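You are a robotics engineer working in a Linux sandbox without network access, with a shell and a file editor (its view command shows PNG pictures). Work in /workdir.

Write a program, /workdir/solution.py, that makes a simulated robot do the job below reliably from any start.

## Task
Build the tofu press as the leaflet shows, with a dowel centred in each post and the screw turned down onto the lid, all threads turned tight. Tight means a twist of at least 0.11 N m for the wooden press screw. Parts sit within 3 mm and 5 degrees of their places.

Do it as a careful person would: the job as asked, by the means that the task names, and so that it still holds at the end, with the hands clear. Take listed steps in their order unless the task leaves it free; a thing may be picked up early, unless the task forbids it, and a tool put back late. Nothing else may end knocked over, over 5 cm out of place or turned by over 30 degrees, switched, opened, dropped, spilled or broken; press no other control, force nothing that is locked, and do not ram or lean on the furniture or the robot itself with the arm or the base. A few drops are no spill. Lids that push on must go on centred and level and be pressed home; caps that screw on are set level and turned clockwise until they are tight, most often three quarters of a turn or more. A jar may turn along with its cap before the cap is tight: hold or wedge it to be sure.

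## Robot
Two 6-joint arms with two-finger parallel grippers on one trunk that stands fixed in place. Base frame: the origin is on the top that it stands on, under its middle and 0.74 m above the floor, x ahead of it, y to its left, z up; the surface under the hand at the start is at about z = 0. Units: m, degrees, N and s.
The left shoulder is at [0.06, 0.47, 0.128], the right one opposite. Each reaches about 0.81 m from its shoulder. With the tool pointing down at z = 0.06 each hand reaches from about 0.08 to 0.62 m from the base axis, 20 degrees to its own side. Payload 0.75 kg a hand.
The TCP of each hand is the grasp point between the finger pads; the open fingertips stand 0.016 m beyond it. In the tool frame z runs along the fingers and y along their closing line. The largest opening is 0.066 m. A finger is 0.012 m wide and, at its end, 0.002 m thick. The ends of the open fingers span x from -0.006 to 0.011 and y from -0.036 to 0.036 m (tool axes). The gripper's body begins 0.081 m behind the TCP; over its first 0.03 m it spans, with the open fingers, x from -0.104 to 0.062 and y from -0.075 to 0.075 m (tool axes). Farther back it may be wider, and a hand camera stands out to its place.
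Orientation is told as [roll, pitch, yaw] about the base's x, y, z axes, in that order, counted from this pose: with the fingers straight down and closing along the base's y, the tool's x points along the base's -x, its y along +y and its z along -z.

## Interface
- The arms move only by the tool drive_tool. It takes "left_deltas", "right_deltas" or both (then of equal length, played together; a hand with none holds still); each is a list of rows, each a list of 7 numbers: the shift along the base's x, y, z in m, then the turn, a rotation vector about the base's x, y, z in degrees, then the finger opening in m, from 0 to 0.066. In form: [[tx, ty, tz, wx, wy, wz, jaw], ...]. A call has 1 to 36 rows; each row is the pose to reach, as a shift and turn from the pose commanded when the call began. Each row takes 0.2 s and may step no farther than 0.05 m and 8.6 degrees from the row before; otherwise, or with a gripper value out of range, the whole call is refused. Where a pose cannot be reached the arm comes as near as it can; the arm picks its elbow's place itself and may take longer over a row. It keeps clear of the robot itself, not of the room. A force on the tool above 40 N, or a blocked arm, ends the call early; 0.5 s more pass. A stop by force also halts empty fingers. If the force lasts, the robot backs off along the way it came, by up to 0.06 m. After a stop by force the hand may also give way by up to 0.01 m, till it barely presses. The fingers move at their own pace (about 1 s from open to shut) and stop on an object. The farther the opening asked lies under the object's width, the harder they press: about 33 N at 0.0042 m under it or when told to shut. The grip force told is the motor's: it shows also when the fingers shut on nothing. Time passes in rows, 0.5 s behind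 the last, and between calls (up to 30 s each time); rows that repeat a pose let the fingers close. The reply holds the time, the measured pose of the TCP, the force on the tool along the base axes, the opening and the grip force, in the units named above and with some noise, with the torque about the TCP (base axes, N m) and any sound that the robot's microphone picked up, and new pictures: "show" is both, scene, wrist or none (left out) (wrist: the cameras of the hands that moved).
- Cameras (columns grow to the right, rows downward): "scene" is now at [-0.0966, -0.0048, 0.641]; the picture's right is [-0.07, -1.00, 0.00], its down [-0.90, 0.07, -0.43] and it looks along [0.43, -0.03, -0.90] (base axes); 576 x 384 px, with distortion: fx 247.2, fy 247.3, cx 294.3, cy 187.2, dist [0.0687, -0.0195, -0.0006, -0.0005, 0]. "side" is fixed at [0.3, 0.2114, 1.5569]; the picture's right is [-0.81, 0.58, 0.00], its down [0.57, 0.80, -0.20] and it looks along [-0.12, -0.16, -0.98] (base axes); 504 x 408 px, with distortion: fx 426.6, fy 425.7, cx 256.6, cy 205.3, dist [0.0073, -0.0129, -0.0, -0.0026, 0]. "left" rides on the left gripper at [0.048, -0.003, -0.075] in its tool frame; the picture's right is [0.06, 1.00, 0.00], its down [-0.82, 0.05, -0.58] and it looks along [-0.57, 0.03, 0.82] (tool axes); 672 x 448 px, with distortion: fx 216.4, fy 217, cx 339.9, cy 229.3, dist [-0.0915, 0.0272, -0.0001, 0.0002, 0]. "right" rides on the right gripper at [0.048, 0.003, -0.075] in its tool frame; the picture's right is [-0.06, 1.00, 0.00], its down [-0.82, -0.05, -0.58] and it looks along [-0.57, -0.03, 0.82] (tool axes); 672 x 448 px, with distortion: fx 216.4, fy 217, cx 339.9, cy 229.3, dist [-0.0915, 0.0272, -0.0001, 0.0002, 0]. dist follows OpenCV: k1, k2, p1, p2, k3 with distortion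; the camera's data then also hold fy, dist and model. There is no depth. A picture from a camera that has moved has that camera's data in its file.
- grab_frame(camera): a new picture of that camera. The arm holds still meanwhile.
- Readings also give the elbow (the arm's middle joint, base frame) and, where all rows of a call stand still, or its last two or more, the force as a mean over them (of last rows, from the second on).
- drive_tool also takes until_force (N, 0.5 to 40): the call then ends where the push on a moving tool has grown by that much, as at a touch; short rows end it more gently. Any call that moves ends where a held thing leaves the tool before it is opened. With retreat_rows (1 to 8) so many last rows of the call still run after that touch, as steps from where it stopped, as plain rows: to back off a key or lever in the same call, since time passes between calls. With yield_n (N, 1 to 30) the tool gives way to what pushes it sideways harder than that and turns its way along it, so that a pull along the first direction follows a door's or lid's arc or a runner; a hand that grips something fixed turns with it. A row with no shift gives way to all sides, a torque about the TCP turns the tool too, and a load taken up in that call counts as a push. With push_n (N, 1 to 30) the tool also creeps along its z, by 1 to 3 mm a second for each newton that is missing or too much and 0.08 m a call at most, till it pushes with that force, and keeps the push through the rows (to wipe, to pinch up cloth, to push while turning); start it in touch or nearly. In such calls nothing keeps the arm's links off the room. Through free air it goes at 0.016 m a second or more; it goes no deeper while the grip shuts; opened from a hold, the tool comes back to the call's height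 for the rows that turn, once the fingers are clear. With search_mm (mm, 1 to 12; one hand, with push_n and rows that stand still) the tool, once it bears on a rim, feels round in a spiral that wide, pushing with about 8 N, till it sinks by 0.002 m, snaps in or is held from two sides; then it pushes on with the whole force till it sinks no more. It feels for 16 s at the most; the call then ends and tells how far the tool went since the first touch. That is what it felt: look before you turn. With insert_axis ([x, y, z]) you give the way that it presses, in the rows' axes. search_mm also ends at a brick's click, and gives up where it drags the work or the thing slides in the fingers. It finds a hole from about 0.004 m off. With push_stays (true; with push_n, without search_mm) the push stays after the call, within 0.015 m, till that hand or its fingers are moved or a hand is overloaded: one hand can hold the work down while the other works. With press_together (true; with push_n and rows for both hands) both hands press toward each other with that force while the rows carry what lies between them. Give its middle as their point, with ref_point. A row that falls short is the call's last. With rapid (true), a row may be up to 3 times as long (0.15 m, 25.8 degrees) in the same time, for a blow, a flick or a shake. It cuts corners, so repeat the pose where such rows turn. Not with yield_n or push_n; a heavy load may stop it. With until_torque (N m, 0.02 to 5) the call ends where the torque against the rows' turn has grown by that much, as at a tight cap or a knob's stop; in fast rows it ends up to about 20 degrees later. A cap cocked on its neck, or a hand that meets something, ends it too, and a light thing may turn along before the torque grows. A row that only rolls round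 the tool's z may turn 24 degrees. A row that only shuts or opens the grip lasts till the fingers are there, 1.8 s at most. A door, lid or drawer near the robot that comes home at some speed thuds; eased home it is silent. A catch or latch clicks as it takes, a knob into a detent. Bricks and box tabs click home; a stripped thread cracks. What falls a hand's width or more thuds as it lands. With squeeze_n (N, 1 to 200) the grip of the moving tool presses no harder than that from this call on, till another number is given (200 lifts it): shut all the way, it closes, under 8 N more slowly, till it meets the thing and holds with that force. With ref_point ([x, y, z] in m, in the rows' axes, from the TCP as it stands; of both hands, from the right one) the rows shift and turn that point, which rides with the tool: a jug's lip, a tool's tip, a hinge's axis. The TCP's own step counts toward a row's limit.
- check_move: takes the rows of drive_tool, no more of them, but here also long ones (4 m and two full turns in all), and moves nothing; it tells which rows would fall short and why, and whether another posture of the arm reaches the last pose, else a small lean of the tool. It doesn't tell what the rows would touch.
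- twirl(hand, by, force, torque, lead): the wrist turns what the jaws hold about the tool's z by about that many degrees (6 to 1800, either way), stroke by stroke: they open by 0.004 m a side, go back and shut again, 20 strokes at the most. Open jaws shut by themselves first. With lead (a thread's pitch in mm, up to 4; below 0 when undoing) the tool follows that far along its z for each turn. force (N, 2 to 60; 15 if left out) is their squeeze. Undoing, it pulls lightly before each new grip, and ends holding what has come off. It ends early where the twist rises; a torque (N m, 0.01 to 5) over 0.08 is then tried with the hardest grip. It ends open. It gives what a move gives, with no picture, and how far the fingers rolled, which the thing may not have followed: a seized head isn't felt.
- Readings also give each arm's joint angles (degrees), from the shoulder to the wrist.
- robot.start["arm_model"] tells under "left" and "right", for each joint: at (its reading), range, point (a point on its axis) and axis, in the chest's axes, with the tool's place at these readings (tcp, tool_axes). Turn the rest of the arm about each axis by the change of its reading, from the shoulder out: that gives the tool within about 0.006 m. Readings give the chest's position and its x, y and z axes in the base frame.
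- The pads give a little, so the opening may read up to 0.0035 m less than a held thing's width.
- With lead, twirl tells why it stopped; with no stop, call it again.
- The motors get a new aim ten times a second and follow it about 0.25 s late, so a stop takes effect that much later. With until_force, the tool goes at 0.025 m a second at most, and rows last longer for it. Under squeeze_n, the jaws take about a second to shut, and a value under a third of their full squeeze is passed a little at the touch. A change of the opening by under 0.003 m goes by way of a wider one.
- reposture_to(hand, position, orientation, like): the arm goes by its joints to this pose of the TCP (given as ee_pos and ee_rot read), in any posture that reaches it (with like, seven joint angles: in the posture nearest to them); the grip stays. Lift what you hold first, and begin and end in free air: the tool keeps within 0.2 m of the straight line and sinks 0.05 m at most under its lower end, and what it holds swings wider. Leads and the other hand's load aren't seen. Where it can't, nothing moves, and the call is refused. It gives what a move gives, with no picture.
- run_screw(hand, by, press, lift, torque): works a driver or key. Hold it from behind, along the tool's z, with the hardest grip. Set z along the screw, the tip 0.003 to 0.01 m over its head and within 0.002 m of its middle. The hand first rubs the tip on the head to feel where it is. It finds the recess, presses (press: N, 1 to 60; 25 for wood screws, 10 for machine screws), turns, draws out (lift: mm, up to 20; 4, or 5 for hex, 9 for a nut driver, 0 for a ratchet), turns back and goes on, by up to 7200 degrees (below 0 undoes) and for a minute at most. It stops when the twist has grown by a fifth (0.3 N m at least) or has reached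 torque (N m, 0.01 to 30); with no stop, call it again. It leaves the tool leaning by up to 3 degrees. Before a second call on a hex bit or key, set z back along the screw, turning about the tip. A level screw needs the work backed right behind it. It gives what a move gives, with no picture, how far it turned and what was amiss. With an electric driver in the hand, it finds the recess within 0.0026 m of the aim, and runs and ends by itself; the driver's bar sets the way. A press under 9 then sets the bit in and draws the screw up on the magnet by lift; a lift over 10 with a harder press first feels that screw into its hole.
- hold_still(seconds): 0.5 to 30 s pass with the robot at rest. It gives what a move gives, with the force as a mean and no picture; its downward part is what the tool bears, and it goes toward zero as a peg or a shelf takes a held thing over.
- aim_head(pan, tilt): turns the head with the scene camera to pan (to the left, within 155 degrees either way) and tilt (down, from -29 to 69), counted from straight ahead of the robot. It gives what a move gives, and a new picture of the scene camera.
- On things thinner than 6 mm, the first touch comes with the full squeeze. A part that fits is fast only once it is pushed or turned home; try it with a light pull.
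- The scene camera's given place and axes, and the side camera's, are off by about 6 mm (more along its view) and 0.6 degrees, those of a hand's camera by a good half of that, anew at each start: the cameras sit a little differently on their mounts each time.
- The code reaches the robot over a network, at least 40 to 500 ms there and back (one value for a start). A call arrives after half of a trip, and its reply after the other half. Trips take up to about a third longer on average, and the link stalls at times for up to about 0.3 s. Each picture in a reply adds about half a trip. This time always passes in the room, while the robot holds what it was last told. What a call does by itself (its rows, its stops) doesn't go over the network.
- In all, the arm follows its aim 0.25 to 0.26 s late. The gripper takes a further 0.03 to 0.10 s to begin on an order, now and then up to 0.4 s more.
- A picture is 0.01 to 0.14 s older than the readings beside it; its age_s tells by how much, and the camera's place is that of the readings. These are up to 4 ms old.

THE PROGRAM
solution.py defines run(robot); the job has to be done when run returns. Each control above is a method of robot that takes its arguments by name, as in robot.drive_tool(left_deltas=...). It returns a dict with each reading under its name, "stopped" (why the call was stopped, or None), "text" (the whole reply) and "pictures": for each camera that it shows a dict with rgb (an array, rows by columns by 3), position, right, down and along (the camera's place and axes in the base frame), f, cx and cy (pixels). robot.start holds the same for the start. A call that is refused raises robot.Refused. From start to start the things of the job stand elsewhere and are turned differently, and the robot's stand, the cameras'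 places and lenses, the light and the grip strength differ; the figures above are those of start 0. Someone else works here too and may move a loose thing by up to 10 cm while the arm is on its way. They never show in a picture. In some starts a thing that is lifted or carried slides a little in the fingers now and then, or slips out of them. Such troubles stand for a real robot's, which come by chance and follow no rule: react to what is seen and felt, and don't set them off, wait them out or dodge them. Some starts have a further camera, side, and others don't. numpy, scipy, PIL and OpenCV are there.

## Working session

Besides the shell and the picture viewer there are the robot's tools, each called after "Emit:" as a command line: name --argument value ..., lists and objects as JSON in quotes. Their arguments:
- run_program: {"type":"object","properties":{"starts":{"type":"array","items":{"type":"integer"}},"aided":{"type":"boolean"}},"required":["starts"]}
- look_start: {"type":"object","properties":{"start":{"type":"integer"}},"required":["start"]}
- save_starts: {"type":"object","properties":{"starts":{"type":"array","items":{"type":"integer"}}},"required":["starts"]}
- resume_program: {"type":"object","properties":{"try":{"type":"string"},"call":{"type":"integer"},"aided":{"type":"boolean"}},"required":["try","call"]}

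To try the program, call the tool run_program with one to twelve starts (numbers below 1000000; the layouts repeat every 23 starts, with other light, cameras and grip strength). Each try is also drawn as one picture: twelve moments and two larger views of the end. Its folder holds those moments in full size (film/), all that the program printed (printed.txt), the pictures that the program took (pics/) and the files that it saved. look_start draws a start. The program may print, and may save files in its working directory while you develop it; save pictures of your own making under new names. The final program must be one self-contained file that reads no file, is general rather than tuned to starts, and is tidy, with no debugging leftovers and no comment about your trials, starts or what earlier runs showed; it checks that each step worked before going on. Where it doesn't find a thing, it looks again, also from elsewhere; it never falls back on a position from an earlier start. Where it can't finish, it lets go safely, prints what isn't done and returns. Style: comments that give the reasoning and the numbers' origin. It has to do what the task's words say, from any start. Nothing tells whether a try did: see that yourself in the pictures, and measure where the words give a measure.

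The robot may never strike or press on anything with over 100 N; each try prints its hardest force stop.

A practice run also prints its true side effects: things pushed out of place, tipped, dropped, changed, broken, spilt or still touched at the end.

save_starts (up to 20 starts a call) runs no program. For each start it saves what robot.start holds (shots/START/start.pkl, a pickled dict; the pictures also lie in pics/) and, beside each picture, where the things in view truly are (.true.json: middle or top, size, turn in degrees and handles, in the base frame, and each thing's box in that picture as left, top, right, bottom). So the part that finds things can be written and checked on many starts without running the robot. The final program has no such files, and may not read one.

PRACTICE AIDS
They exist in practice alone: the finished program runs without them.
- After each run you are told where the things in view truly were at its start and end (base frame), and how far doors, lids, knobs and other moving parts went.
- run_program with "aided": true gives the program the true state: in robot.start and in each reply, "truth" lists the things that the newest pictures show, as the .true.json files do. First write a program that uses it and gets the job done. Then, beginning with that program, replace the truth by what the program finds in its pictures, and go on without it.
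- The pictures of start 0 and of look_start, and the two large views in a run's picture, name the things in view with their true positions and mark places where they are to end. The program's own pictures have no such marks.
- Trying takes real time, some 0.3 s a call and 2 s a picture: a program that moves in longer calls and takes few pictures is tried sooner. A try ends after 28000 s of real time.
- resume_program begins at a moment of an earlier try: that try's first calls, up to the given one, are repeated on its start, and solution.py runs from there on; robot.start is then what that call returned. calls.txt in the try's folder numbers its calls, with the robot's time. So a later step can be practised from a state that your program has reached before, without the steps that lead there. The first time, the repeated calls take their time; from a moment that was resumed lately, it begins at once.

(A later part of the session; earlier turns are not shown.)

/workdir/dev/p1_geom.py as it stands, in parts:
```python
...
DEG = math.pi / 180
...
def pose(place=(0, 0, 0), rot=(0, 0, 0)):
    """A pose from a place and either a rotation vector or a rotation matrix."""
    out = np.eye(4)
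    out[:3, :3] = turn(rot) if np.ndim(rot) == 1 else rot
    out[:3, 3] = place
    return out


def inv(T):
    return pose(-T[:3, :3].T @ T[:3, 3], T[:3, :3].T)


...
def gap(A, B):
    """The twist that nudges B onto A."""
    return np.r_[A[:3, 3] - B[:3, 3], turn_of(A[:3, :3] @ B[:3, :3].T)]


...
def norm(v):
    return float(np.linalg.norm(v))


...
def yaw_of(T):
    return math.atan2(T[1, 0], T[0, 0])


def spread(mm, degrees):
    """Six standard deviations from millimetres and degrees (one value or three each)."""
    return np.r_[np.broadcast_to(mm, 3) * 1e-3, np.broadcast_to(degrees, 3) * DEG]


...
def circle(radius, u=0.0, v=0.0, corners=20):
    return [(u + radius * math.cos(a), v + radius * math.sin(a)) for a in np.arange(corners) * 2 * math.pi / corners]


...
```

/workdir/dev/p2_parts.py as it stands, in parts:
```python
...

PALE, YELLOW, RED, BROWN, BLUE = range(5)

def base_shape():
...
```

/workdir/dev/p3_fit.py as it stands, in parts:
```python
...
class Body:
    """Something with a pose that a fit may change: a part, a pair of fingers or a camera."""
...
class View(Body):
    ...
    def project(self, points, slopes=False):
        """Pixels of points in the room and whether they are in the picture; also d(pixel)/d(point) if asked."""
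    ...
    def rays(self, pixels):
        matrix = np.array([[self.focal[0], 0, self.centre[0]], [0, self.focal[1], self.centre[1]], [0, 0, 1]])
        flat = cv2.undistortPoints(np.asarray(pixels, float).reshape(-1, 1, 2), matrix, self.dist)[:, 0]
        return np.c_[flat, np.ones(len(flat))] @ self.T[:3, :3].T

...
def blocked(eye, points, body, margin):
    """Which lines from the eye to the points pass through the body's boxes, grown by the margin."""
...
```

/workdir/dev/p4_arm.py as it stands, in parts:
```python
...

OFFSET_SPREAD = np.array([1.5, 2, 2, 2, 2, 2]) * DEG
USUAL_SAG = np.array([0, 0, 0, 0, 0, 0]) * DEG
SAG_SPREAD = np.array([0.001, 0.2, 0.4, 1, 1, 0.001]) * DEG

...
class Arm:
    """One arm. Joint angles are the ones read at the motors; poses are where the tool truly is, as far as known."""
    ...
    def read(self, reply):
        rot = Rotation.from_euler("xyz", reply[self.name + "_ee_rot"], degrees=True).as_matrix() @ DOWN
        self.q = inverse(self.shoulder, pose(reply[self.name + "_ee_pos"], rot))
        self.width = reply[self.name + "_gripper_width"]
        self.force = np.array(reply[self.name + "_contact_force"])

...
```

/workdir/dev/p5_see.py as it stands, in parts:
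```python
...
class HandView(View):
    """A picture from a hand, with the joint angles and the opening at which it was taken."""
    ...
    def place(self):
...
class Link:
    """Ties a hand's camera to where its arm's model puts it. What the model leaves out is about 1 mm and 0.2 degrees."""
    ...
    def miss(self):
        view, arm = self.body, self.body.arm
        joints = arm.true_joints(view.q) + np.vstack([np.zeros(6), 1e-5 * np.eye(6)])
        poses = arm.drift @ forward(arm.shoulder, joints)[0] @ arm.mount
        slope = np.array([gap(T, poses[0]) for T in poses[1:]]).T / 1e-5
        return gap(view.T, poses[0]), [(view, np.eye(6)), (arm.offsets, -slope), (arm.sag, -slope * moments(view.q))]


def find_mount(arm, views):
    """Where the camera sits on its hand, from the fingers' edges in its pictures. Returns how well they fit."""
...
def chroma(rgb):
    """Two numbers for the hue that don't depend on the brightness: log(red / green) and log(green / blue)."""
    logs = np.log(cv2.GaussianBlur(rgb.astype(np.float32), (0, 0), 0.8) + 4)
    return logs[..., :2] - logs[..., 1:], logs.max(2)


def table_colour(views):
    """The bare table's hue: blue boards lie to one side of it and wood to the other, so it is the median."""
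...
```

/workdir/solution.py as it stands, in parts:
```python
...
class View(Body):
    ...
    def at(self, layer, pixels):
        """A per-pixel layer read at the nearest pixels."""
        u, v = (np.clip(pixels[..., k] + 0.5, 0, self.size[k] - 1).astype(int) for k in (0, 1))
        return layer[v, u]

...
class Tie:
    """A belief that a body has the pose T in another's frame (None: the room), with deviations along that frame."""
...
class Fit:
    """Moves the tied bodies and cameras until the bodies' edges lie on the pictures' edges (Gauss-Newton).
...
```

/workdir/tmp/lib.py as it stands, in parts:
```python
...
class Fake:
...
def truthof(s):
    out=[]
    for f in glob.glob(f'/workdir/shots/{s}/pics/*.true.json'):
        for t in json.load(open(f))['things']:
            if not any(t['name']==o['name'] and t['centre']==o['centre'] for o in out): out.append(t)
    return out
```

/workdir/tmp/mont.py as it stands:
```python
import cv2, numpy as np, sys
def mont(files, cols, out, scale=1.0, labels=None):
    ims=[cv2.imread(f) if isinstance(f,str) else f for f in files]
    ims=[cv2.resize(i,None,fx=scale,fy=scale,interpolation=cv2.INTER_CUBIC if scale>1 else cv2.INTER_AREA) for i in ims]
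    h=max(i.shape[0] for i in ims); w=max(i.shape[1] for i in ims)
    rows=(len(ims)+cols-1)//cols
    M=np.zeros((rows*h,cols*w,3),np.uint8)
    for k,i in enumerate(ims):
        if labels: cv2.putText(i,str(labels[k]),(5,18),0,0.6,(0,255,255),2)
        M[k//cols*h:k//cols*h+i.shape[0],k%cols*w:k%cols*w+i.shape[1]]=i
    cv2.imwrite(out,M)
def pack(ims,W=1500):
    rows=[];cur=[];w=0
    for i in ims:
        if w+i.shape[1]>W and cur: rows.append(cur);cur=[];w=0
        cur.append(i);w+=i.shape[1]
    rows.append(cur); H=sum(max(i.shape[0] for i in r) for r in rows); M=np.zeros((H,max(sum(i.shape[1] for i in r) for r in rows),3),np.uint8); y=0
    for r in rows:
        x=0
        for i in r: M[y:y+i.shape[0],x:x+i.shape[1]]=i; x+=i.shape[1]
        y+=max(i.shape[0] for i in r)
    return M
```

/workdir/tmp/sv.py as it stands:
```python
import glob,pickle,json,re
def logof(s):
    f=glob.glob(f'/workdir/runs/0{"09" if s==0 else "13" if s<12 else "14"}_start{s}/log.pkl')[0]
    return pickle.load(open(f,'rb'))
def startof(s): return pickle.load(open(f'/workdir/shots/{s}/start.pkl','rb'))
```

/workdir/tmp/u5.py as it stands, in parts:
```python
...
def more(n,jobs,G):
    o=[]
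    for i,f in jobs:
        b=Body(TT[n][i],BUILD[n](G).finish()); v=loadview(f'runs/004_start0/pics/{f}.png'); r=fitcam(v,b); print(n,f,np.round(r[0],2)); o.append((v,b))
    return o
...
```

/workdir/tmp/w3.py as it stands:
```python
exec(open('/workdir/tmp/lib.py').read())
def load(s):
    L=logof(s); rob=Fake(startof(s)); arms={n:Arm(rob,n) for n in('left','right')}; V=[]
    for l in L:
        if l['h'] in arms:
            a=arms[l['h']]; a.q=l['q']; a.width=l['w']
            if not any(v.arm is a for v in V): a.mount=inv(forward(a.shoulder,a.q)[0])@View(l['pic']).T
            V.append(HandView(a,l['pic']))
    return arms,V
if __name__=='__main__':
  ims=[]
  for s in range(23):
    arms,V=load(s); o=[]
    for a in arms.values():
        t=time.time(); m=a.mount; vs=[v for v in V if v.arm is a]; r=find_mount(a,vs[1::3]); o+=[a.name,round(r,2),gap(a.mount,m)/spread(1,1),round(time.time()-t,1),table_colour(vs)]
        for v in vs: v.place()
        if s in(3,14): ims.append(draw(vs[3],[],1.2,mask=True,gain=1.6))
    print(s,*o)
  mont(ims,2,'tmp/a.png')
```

View /workdir/tmp/a.png

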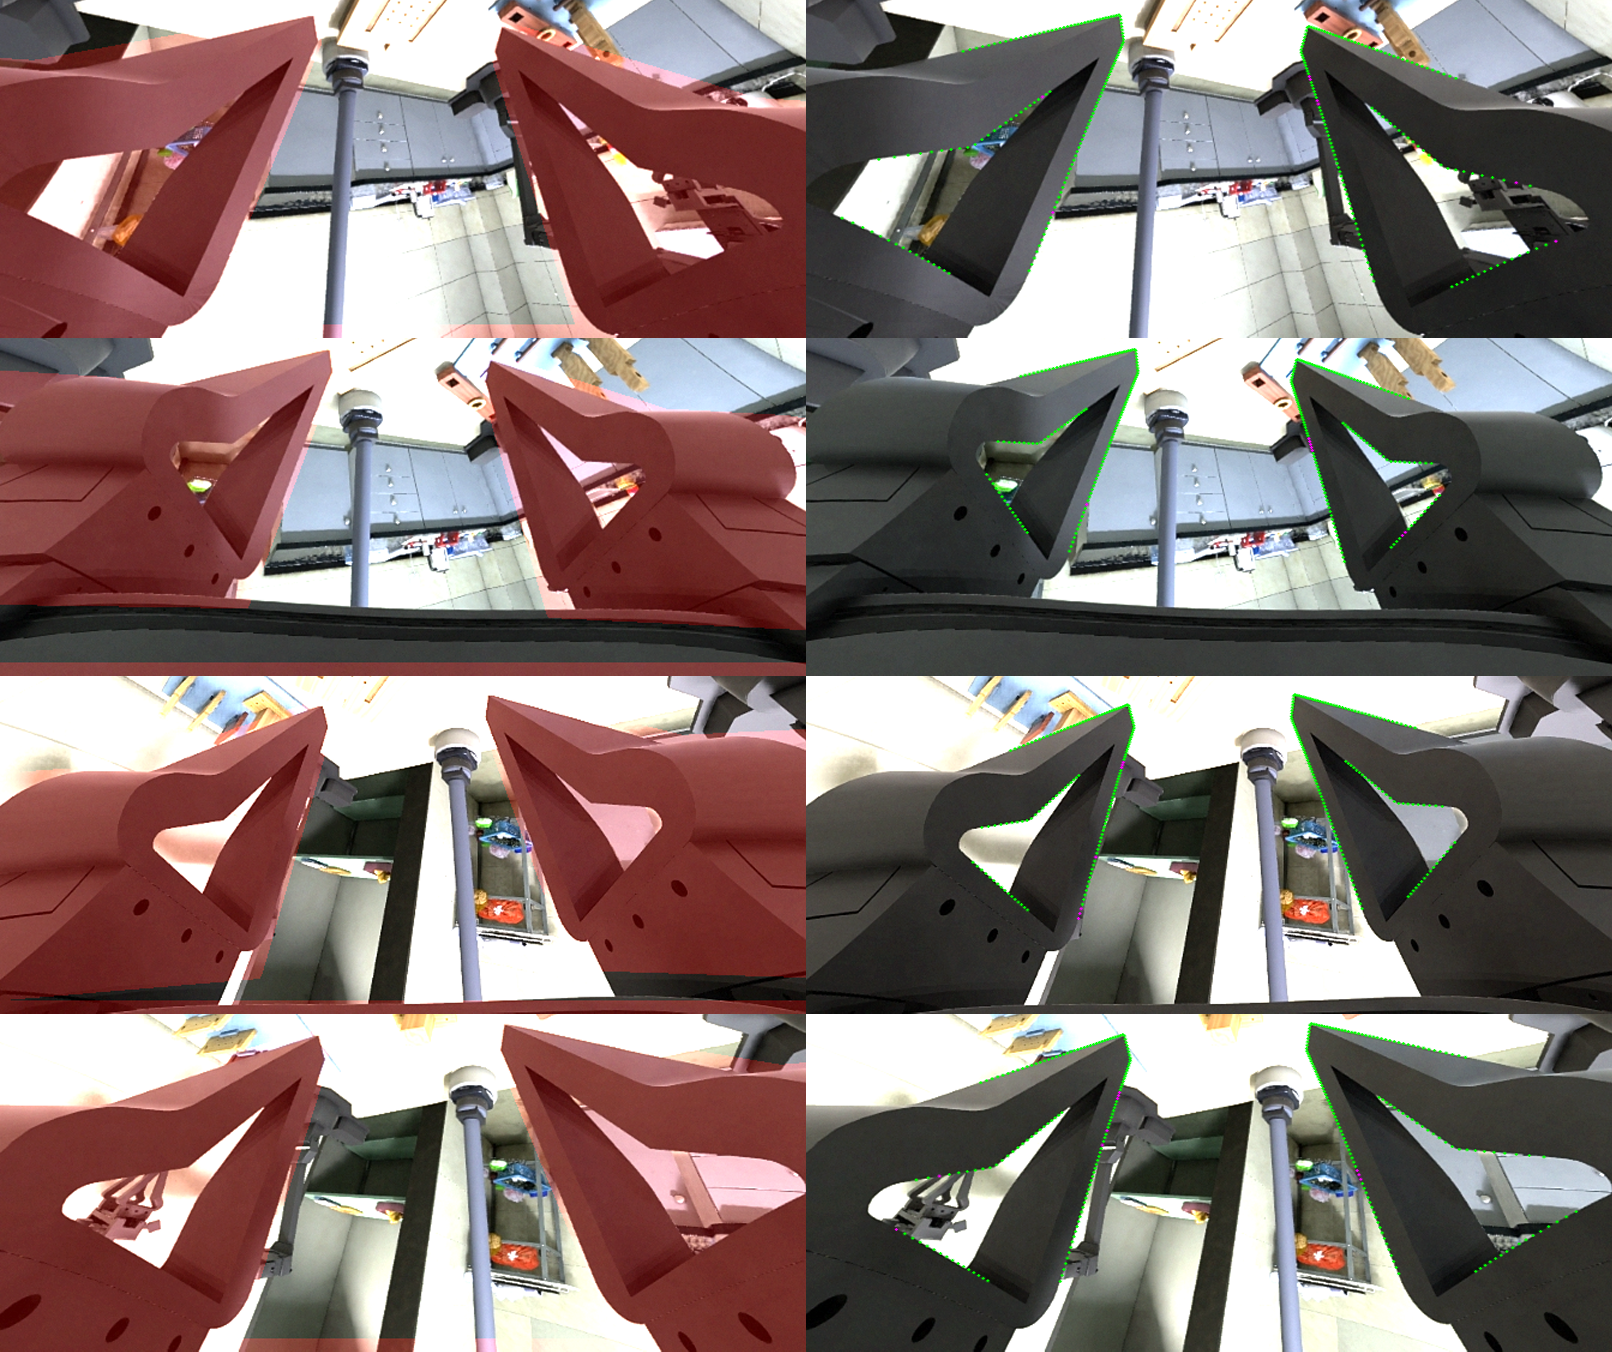

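```bash
cd /workdir; cat >> dev/p5_see.py <<'E'


def base_in_view(view, shape):
    """The base's pose as this one camera sees it, and how well its edges fit, before the arm is calibrated."""
    cell, grid = 0.005, np.mgrid[-0.1:0.7:0.005, -0.4:0.4:0.005, 0.04:0.041].reshape(3, -1).T
    pixels, seen = view.project(grid)
    seen &= ~view.at(view.hidden, pixels)
    hue = view.at(chroma(view.rgb)[0], pixels) - view.arm.white
    wood = (np.where((hue[:, 0] > 0.08) & (hue.sum(1) > 0.2), 1, -1) * seen).reshape(160, 160).astype(np.float32)
    u, v = np.mgrid[-35:36, -35:36] * cell
    guesses = []
    for yaw in np.arange(0, 180, 6) * DEG:
        c, s = math.cos(yaw), math.sin(yaw)
        beyond = np.maximum(np.abs(c * u + s * v) - 0.13, np.abs(c * v - s * u) - 0.085)
        score = cv2.filter2D(wood, -1, ((beyond < 0) * 2.0 - (beyond < 0.025)).astype(np.float32),
                             borderType=cv2.BORDER_CONSTANT)
        guesses.append((score.max(), pose(grid[score.argmax()] - 0.02 * Z, yaw * Z)))
    best = (0, None)
    for _, guess in sorted(guesses, key=lambda pair: -pair[0])[:3]:
        for reaches in ((16, 8, 4, 2), (8, 4, 2)):
            base = Body(guess, shape)
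            support, count = Fit([view], [base], [Tie(base, None, guess, spread(20, 4))], reaches=reaches).support(base)
            best = max(best, (support * (count > 120), base.T), key=lambda pair: pair[0])
    return best


def resting(body, height):
    """The belief that a part stands upright with its middle at this height."""
    return Tie(body, None, pose([*body.T[:2, 3], height], yaw_of(body.T) * Z), spread((30, 30, 0.3), (0.05, 0.05, 10)))


def calibrate(arms, views, base):
    """Finds the base, and each arm's joint offsets and sag, which make all cameras agree on its place.

    Returns the pictures that show the base well; with fewer than two from an arm, that arm is not calibrated.
    """
    sights = [(*base_in_view(view, base.shape), view) for view in views]
    sights = sorted((sight for sight in sights if sight[0] > 0.72), key=lambda sight: -sight[0])
    if not sights:
        return []
    middle = np.median([T[:3, 3] for _, T, _ in sights], axis=0)
    base.T = pose([*middle[:2], 0.02], yaw_of(sights[0][1]) * Z)
    good = []
    for _, T, view in sights:
        T = T @ pose(rot=Z * math.pi * (T[:3, 0] @ base.T[:3, 0] < 0))
        # No camera is more than 8 degrees from its reading; more would be a wrong fit.
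        if norm(gap(T, base.T)[3:]) < 14 * DEG and norm(gap(T, base.T)[:3]) < 0.08:
            view.T = base.T @ inv(T) @ view.T
            good.append(view)
    settings = [numbers for arm in arms for numbers in (arm.offsets, arm.sag)]
    Fit(good, [base], settings + [Link(view) for view in good] + [resting(base, 0.02)], reaches=(3, 2))
    for view in views:
        view.place()
    fit = Fit(views, [base], settings + [Link(view) for view in views] + [resting(base, 0.02)], reaches=(6, 3, 2))
    return [view for view in views if fit.support(base, view)[0] > 0.7 and fit.support(base, view)[1] > 100]
E
cat > tmp/w5.py <<'E'
__name__='x'; exec(open('/workdir/tmp/w3.py').read())
SH=base_shape(); out={}
for s in range(23):
    t=time.time(); arms,V=load(s)
    for a in arms.values():
        vs=[v for v in V if v.arm is a]; find_mount(a,vs[1::3]); a.white=table_colour(vs)
        for v in vs: v.place()
    b=Body(np.eye(4),SH); sup=[base_in_view(v,SH)[0] for v in V] if 0 else []
    good=calibrate(list(arms.values()),V,b); tr=[t for t in truthof(s) if 'base' in t['name']][0]
    res=np.array([Link(v).miss()[0]/spread(1,1) for v in good])
    print(s,[sum(v.arm is a for v in good) for a in arms.values()],(b.T[:3,3]-tr['centre'])*1e3,round((yaw_of(b.T)/DEG-tr['yaw']+90)%180-90,1),'res',np.sqrt((res**2).mean(0)),round(time.time()-t,1))
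    out[s]=[(a.offsets.values,a.sag.values) for a in arms.values()]
O=np.array(list(out.values()))/DEG
print(O.mean(0),O.std(0),sep='\n')
E
python3 tmp/w5.py
```

```text
0 [10, 10] [-4.8  -0.03  0.04] 0.3 res [0.38 0.78 0.38 0.11 0.11 0.11] 14.2
1 [9, 10] [-1.39 -2.69  0.06] -0.0 res [0.4  0.67 0.43 0.11 0.12 0.07] 15.7
2 [10, 10] [-0.2   3.7   0.12] 0.3 res [0.73 0.78 0.87 0.15 0.11 0.1 ] 14.4
3 [9, 9] [ 2.11 -2.67  0.13] -0.1 res [0.31 0.64 0.84 0.14 0.13 0.1 ] 14.4
4 [10, 9] [7.05 1.35 0.08] -0.1 res [0.36 0.57 0.58 0.11 0.14 0.1 ] 12.7
5 [10, 10] [-4.32  4.18  0.19] 0.4 res [0.28 0.63 0.52 0.19 0.1  0.12] 11.8
6 [10, 10] [4.39 0.12 0.2 ] -0.3 res [0.55 0.72 0.58 0.14 0.11 0.11] 12.5
7 [10, 10] [0.86 6.41 0.12] 0.9 res [0.38 0.64 0.74 0.11 0.13 0.08] 12.1
8 [10, 9] [0.42 0.54 0.09] 0.0 res [0.29 0.58 0.71 0.12 0.12 0.09] 12.0
9 [9, 9] [-0.69  2.64  0.05] 1.1 res [0.44 0.46 0.52 0.11 0.13 0.07] 12.0
10 [10, 9] [-2.74  0.05  0.03] -0.3 res [0.31 0.6  0.62 0.12 0.12 0.08] 11.9
11 [10, 10] [ 5.35 -6.4   0.14] -0.8 res [0.27 0.56 0.54 0.12 0.09 0.09] 11.8
12 [8, 8] [13.38  0.02  0.05] 0.4 res [0.31 0.57 0.71 0.09 0.12 0.09] 11.5
13 [9, 9] [6.36 2.52 0.13] 0.2 res [0.44 0.73 0.8  0.14 0.15 0.11] 12.2
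14 [8, 8] [-1.34  3.4   0.05] -0.1 res [0.41 0.49 0.64 0.17 0.15 0.08] 12.2
15 [10, 10] [-2.2   5.2   0.17] 0.4 res [0.59 0.68 0.65 0.12 0.12 0.1 ] 12.3
16 [9, 9] [-5.56 -0.4   0.09] 0.3 res [0.41 0.64 0.74 0.17 0.15 0.1 ] 13.1
17 [9, 9] [5.21 0.5  0.08] -0.1 res [0.32 0.67 0.99 0.16 0.15 0.07] 13.8
18 [9, 9] [1.35 2.98 0.08] 1.0 res [0.5  0.71 0.42 0.12 0.13 0.08] 12.6
19 [10, 10] [ 3.74 -0.43  0.12] 0.7 res [0.37 0.58 0.76 0.12 0.13 0.09] 12.4
20 [9, 10] [ 0.04 -2.39  0.15] -0.4 res [0.61 0.79 0.55 0.23 0.11 0.1 ] 12.5
21 [9, 9] [-1.6   0.89  0.08] -0.2 res [0.31 0.87 0.74 0.18 0.17 0.12] 12.1
22 [9, 9] [4.08 0.81 0.08] 0.8 res [0.43 0.71 0.5  0.11 0.12 0.1 ] 12.3
[[[-0.24  0.31  0.59  0.24 -0.65 -0.19]
  [ 0.   -0.05 -0.03 -0.04 -0.15  0.  ]]

 [[ 0.41  0.7   0.11 -0.15 -0.9  -0.28]
  [ 0.   -0.05 -0.01 -0.24 -0.28  0.  ]]]
[[[0.65 0.41 0.58 1.62 1.56 2.47]
  [0.   0.03 0.09 0.26 0.29 0.  ]]

 [[1.12 0.45 0.63 2.81 1.52 2.51]
  [0.   0.02 0.08 0.1  0.2  0.  ]]]
```

```bash
cd /workdir; python3 - <<'E'
s=open('dev/p4_arm.py').read()
s=s.replace('''OFFSET_SPREAD = np.array([1.5, 2, 2, 2, 2, 2]) * DEG
USUAL_SAG = np.array([0, 0, 0, 0, 0, 0]) * DEG
SAG_SPREAD = np.array([0.001, 0.2, 0.4, 1, 1, 0.001]) * DEG''','''# How far the joints are from their readings: a fixed offset (degrees) and a sag (degrees per N m of weight).
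OFFSET_SPREAD = np.array([1, 0.8, 0.8, 2.5, 2, 2.5]) * DEG
USUAL_SAG = np.array([0, -0.05, -0.02, -0.15, -0.2, 0]) * DEG
SAG_SPREAD = np.array([0.001, 0.06, 0.15, 0.4, 0.5, 0.001]) * DEG''')
open('dev/p4_arm.py','w').write(s)
s=open('dev/p5_see.py').read()
s=s.replace('''            best = max(best, (support * (count > 120), base.T), key=lambda pair: pair[0])
    return best''','''            if support > 0.78 and count > 150:
                return base.T
    return None''').replace('''    best = (0, None)
    for _, guess in sorted''','''    for _, guess in sorted''').replace("sees it, and how well its edges fit, before the arm is calibrated.","sees it before its arm is calibrated, or None.")
s=s.replace('''    sights = [(*base_in_view(view, base.shape), view) for view in views]
    sights = sorted((sight for sight in sights if sight[0] > 0.72), key=lambda sight: -sight[0])
    if not sights:
        return []
    middle = np.median([T[:3, 3] for _, T, _ in sights], axis=0)
    base.T = pose([*middle[:2], 0.02], yaw_of(sights[0][1]) * Z)
    good = []
    for _, T, view in sights:''','''    sights = []
    for arm in arms:
        tries = ((base_in_view(view, base.shape), view) for view in views if view.arm is arm)
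        sights += itertools.islice((sight for sight in tries if sight[0] is not None), 4)
    if not sights:
        return []
    middle = np.median([T[:3, 3] for T, _ in sights], axis=0)
    base.T = pose([*middle[:2], 0.02], yaw_of(sights[0][0]) * Z)
    good = []
    for T, view in sights:''')
open('dev/p5_see.py','w').write(s)
E
cat > tmp/w6.py <<'E'
__name__='x'; exec(open('/workdir/tmp/w3.py').read())
SH=base_shape(); out={}
for s in range(23):
    t=time.time(); arms,V=load(s)
    for a in arms.values():
        vs=[v for v in V if v.arm is a]; find_mount(a,vs[1::3]); a.white=table_colour(vs)
        for v in vs: v.place()
    b=Body(np.eye(4),SH)
    good=calibrate(list(arms.values()),V,b); tr=[t for t in truthof(s) if 'base' in t['name']][0]
    res=np.array([Link(v).miss()[0]/spread(1,1) for v in good])
    print(s,[sum(v.arm is a for v in good) for a in arms.values()],(b.T[:3,3]-tr['centre'])*1e3,round((yaw_of(b.T)/DEG-tr['yaw']+90)%180-90,1),round(time.time()-t,1),end=' | ')
    out[s]=dict(base=b.T,T=[v.T for v in V],arms={n:(a.mount,table_colour([v for v in V if v.arm is a]),a.offsets.values,a.sag.values) for n,a in arms.items()})
pickle.dump(out,open('tmp/cal.pkl','wb'))
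E
python3 tmp/w6.py
cat >> tmp/lib.py <<'E'
def load(s,cal=True):
    L=logof(s); rob=Fake(startof(s)); arms={n:Arm(rob,n) for n in('left','right')}; V=[]; C=pickle.load(open('/workdir/tmp/cal.pkl','rb'))[s]
    for n,a in arms.items(): a.mount,a.white,a.offsets.values,a.sag.values=C['arms'][n]
    for l in L:
        if l['h'] in arms:
            a=arms[l['h']]; a.q=l['q']; a.width=l['w']; V.append(HandView(a,l['pic'])); V[-1].T=C['T'][len(V)-1]
    return arms,V,C['base']
SHAPES={'tofu press base':base_shape,'long mould side':long_shape,'short mould side':short_shape,'mould lid':lid_shape,'press post':post_shape,'press beam':beam_shape,'beam dowel':dowel_shape,'wooden press screw':screw_shape}
def gauge(s,baseT):
    tr=[t for t in truthof(s) if 'base' in t['name']][0]
    return pose(baseT[:3,3]-tr['centre'])
E
cat > tmp/w7.py <<'E'
exec(open('/workdir/tmp/lib.py').read())
SH={k:f() for k,f in SHAPES.items()}; S={c:[] for c in range(6)}; rng=np.random.default_rng(0)
for s in range(0,23):
    arms,V,bT=load(s); G=gauge(s,bT); B=[]
    for t in truthof(s):
        if t['name'] in SH and (t['tilt']<3 or 'dowel' in t['name']):
            best=None
            for k in ((-1,1) if 'dowel' in t['name'] else (0,)):
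                T=G@pose(t['centre'],Z*t['yaw']*DEG)@pose(rot=X*k*10*DEG); b=Body(T,SH[t['name']]); near=sorted(V,key=lambda v:norm(v.T[:3,3]-T[:3,3]))[:8]
                f=Fit(near,[b],[Tie(b,None,T,spread(5,2))],reaches=(8,4,2)); sc=f.support(b)[0]
                if best is None or sc>best[0]: best=(sc,b)
            if best[0]>0.55: B.append(best[1])
    for v in V:
        px=rng.uniform([5,5],[666,440],(6000,2)); px=px[~v.at(v.hidden,px)]; r=v.rays(px); P=v.T[:3,3]+r*(-v.T[2,3]/np.minimum(r[:,2:],-.05))
        hue,li=(v.at(l,px) for l in chroma(v.rgb)); hue=hue-v.arm.white
        hit=[blocked(v.T[:3,3],P,b,0.004) for b in B]; n=np.sum(hit,0)
        tab=(n==0)&(P[:,0]>0.12)&(P[:,0]<0.42)&(np.abs(P[:,1])<0.5); ref=np.percentile(li[tab],80) if tab.sum()>30 else None
        if ref is None: continue
        S[5].append(np.c_[hue,li-ref][tab][:150])
        for b,h in zip(B,hit):
            for c in set(b.shape.colours):
                one=copy.copy(b.shape); k=b.shape.colours==c; one.centres,one.halves=b.shape.centres[k],b.shape.halves[k]; oth=copy.copy(b.shape); oth.centres,oth.halves=b.shape.centres[~k],b.shape.halves[~k]
                m=(n==1)&blocked(v.T[:3,3],P,Body(b.T,one),-0.002)
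                if (~k).any(): m&=~blocked(v.T[:3,3],P,Body(b.T,oth),0.003)
                S[c].append(np.c_[hue,li-ref][m][:40])
S={c:np.vstack(x) for c,x in S.items() if x}; pickle.dump(S,open('tmp/hues.pkl','wb'))
cols={0:(80,160,255),1:(0,255,255),2:(60,60,255),3:(255,0,255),5:(255,255,255)}
im=np.zeros((700,1500,3),np.uint8)
for c in (5,0,1,2,3):
    x=S[c]; print(c,len(x),np.percentile(x,[5,25,50,75,95],axis=0).T.round(2).tolist()); x=x[rng.permutation(len(x))[:5000]]
    for a,b,l in x: cv2.circle(im,(int(200+a*600),int(550-b*600)),1,cols[c],-1); cv2.circle(im,(int(950+a*600),int(150-l*200)),1,cols[c],-1)
for k in np.arange(-.2,.9,.1): cv2.putText(im,f'{k:.1f}',(int(190+k*600),690),0,.4,(0,255,0)); cv2.putText(im,f'{k:.1f}',(5,int(550-k*600)),0,.4,(0,255,0)); cv2.putText(im,f'{k:.1f}',(int(940+k*600),690),0,.4,(0,255,0))
for k in np.arange(-2.5,.6,.5): cv2.putText(im,f'{k:.1f}',(770,int(150-k*200)),0,.4,(0,255,0))
cv2.imwrite('tmp/a.png',im)
E
echo; python3 tmp/w7.py
```

```text
0 [10, 10] [-5.42  0.22  0.04] 0.4 8.0 | 1 [9, 10] [-1.96 -3.05  0.04] -0.1 6.3 | 2 [10, 10] [0.43 2.65 0.14] 0.2 6.5 | 3 [9, 9] [ 2.22 -2.81  0.14] -0.1 8.1 | 4 [10, 9] [6.89 1.34 0.09] -0.1 6.8 | 5 [10, 10] [-3.79  4.18  0.22] 0.4 8.1 | 6 [10, 10] [ 4.7  -0.47  0.21] -0.3 7.3 | 7 [10, 10] [1.02 5.65 0.12] 0.8 8.5 | 8 [10, 9] [ 0.55 -0.02  0.1 ] -0.0 7.5 | 9 [9, 9] [-0.83  2.41  0.05] 1.1 7.1 | 10 [10, 9] [-2.92 -0.04  0.04] -0.4 7.0 | 11 [10, 10] [ 4.94 -5.63  0.16] -0.7 7.2 | 12 [8, 8] [13.16 -0.24  0.04] 0.4 6.8 | 13 [9, 9] [6.36 2.32 0.14] 0.1 7.7 | 14 [8, 8] [-1.44  3.23  0.06] -0.2 6.0 | 15 [10, 10] [-2.11  5.05  0.19] 0.4 8.1 | 16 [9, 9] [-5.36 -0.13  0.11] 0.3 7.1 | 17 [9, 9] [5.06 0.23 0.08] -0.1 8.9 | 18 [8, 9] [0.96 2.4  0.09] 1.0 7.2 | 19 [10, 10] [ 3.59 -0.67  0.08] 0.6 8.7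 | 20 [9, 10] [ 0.93 -2.6   0.14] -0.5 7.5 | 21 [9, 9] [-1.78  0.94  0.1 ] -0.2 7.7 | 22 [9, 9] [3.86 0.59 0.08] 0.8 7.0 | 
5 67991 [[-0.24, -0.21, -0.01, 0.0, 0.07], [-0.28, -0.25, -0.02, 0.0, 0.05], [-0.87, -0.3, -0.11, -0.01, 0.06]]
0 29665 [[0.12, 0.14, 0.15, 0.17, 0.21], [0.11, 0.15, 0.19, 0.21, 0.29], [-0.92, -0.5, -0.17, -0.04, 0.06]]
1 13786 [[0.04, 0.1, 0.12, 0.14, 0.16], [0.1, 0.23, 0.31, 0.37, 0.42], [-1.03, -0.72, -0.42, -0.21, -0.09]]
2 10344 [[0.08, 0.26, 0.35, 0.41, 0.48], [-0.16, -0.03, 0.04, 0.1, 0.19], [-1.48, -1.1, -0.75, -0.51, -0.3]]
3 2052 [[-0.04, 0.15, 0.19, 0.23, 0.28], [-0.18, -0.04, 0.01, 0.07, 0.27], [-1.8, -1.31, -1.08, -0.81, -0.63]]
```

View /workdir/tmp/a.png

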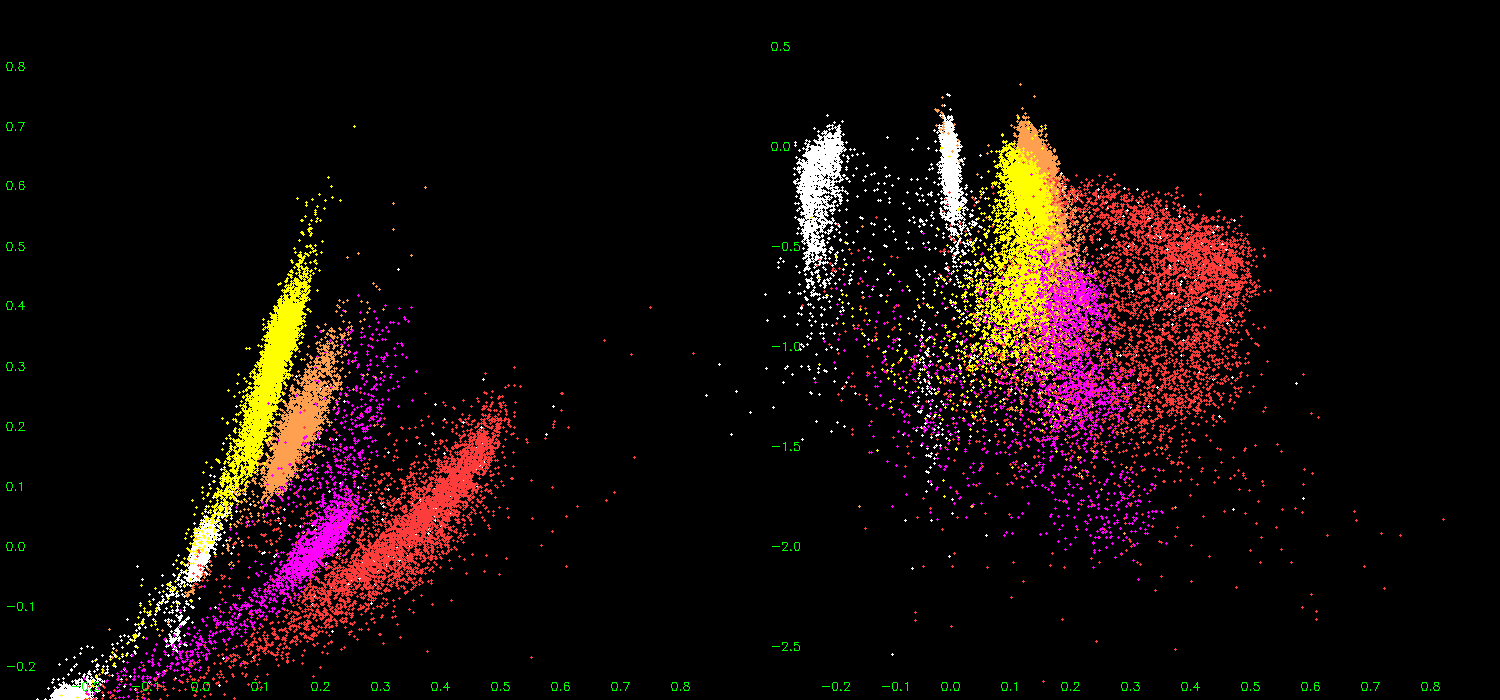

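```bash
cd /workdir; sed -i 's/^PALE, YELLOW, RED, BROWN, BLUE = range(5)/PALE, YELLOW, RED, BROWN, BLUE, TABLE, PAPER, UNKNOWN = range(8)/' dev/p2_parts.py
cat > dev/p6_find.py <<'E'


# ---------------------------------------------------------------- finding things

# Where each material lies in the plane of hues, counted from the table's: shade and blur draw it out to a line.
HUES = {PALE: [(0.09, 0.07), (0.24, 0.35)], YELLOW: [(0.05, 0.11), (0.2, 0.52)],
        RED: [(0.12, -0.16), (0.35, 0.03), (0.5, 0.2)], BROWN: [(0.05, -0.11), (0.25, 0.06), (0.32, 0.35)],
        BLUE: [(-0.26, -0.29), (-0.14, -0.2)], TABLE: [(-0.005, -0.02), (0.02, 0.04)],
        PAPER: [(-0.025, -0.08), (-0.04, -0.14)]}


def hue_table():
    hues = np.mgrid[-1:1:0.01, -1:1:0.01].transpose(1, 2, 0) + 0.005
    apart = []
    for line in HUES.values():
        points = np.vstack([np.linspace(a, b, 15) for a, b in zip(line, line[1:])])
        apart.append(np.linalg.norm((hues[:, :, None] - points) * (1.6, 1), axis=-1).min(2))
    return np.array(list(HUES), np.uint8)[np.argmin(apart, 0)]


MATERIALS = hue_table()


def materials(view):
    """Each pixel's material. What is dark and not wood is the robot or deep shade, and tells nothing."""
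    if not hasattr(view, "materials"):
        hue, light = chroma(view.rgb)
        index = np.clip((hue - view.arm.white + 1) * 100, 0, 199).astype(int)
        view.materials = MATERIALS[index[..., 0], index[..., 1]]
        dark = light < np.percentile(light[~view.hidden], 90) - 1.0
        view.materials[view.hidden | dark & (view.materials > BLUE)] = UNKNOWN
    return view.materials


def votes(views, points):
    """For each point, how much of the evidence is for each material; near cameras count for more."""
    tally = np.zeros((len(points), UNKNOWN + 1), np.float32)
    for view in views:
        pixels, seen = view.project(points)
        index = np.flatnonzero(seen)
        weight = np.minimum(1, 0.35 ** 2 / ((points[index] - view.T[:3, 3]) ** 2).sum(1)) ** 1.5
        tally[index, view.at(materials(view), pixels[index])] += weight
    return tally[:, :UNKNOWN]
E
cat > tmp/w8.py <<'E'
exec(open('/workdir/tmp/lib.py').read())
COL=np.array([(120,170,230),(0,230,230),(50,50,220),(160,0,160),(230,150,80),(200,220,220),(255,255,255),(0,0,0)],np.float32)
ims=[]
for s in map(int,sys.argv[1:]):
    arms,V,bT=load(s); t=time.time()
    g=np.mgrid[-0.05:0.8:0.004,-0.66:0.66:0.004,0:0.001]; sh=g.shape[1:3]; P=g.reshape(3,-1).T
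    T=votes(V,P+Z*.005); ims.append((T@COL[:7]/(T.sum(1,keepdims=True)+.01)).reshape(*sh,3).astype(np.uint8)[::-1,::-1].copy())
    top=np.zeros((len(P),3))
    for z in np.arange(0.004,0.2,0.006):
        T=votes(V,P+Z*z); n=T.sum(1); w=T[:,:4].sum(1)/(n+.15); k=w>0.75; top[k]=COL[T[k,:4].argmax(1)]*(0.55+z*2.2)
    ims.append(top.reshape(*sh,3).astype(np.uint8)[::-1,::-1].copy()); print(time.time()-t)
mont(ims,4,'tmp/a.png',1.25)
E
python3 tmp/w8.py 0 5 13 15 19 22
```

```text
12.502540826797485
12.95861268043518
13.906676054000854
10.845794439315796
12.62008261680603
11.591232299804688
```

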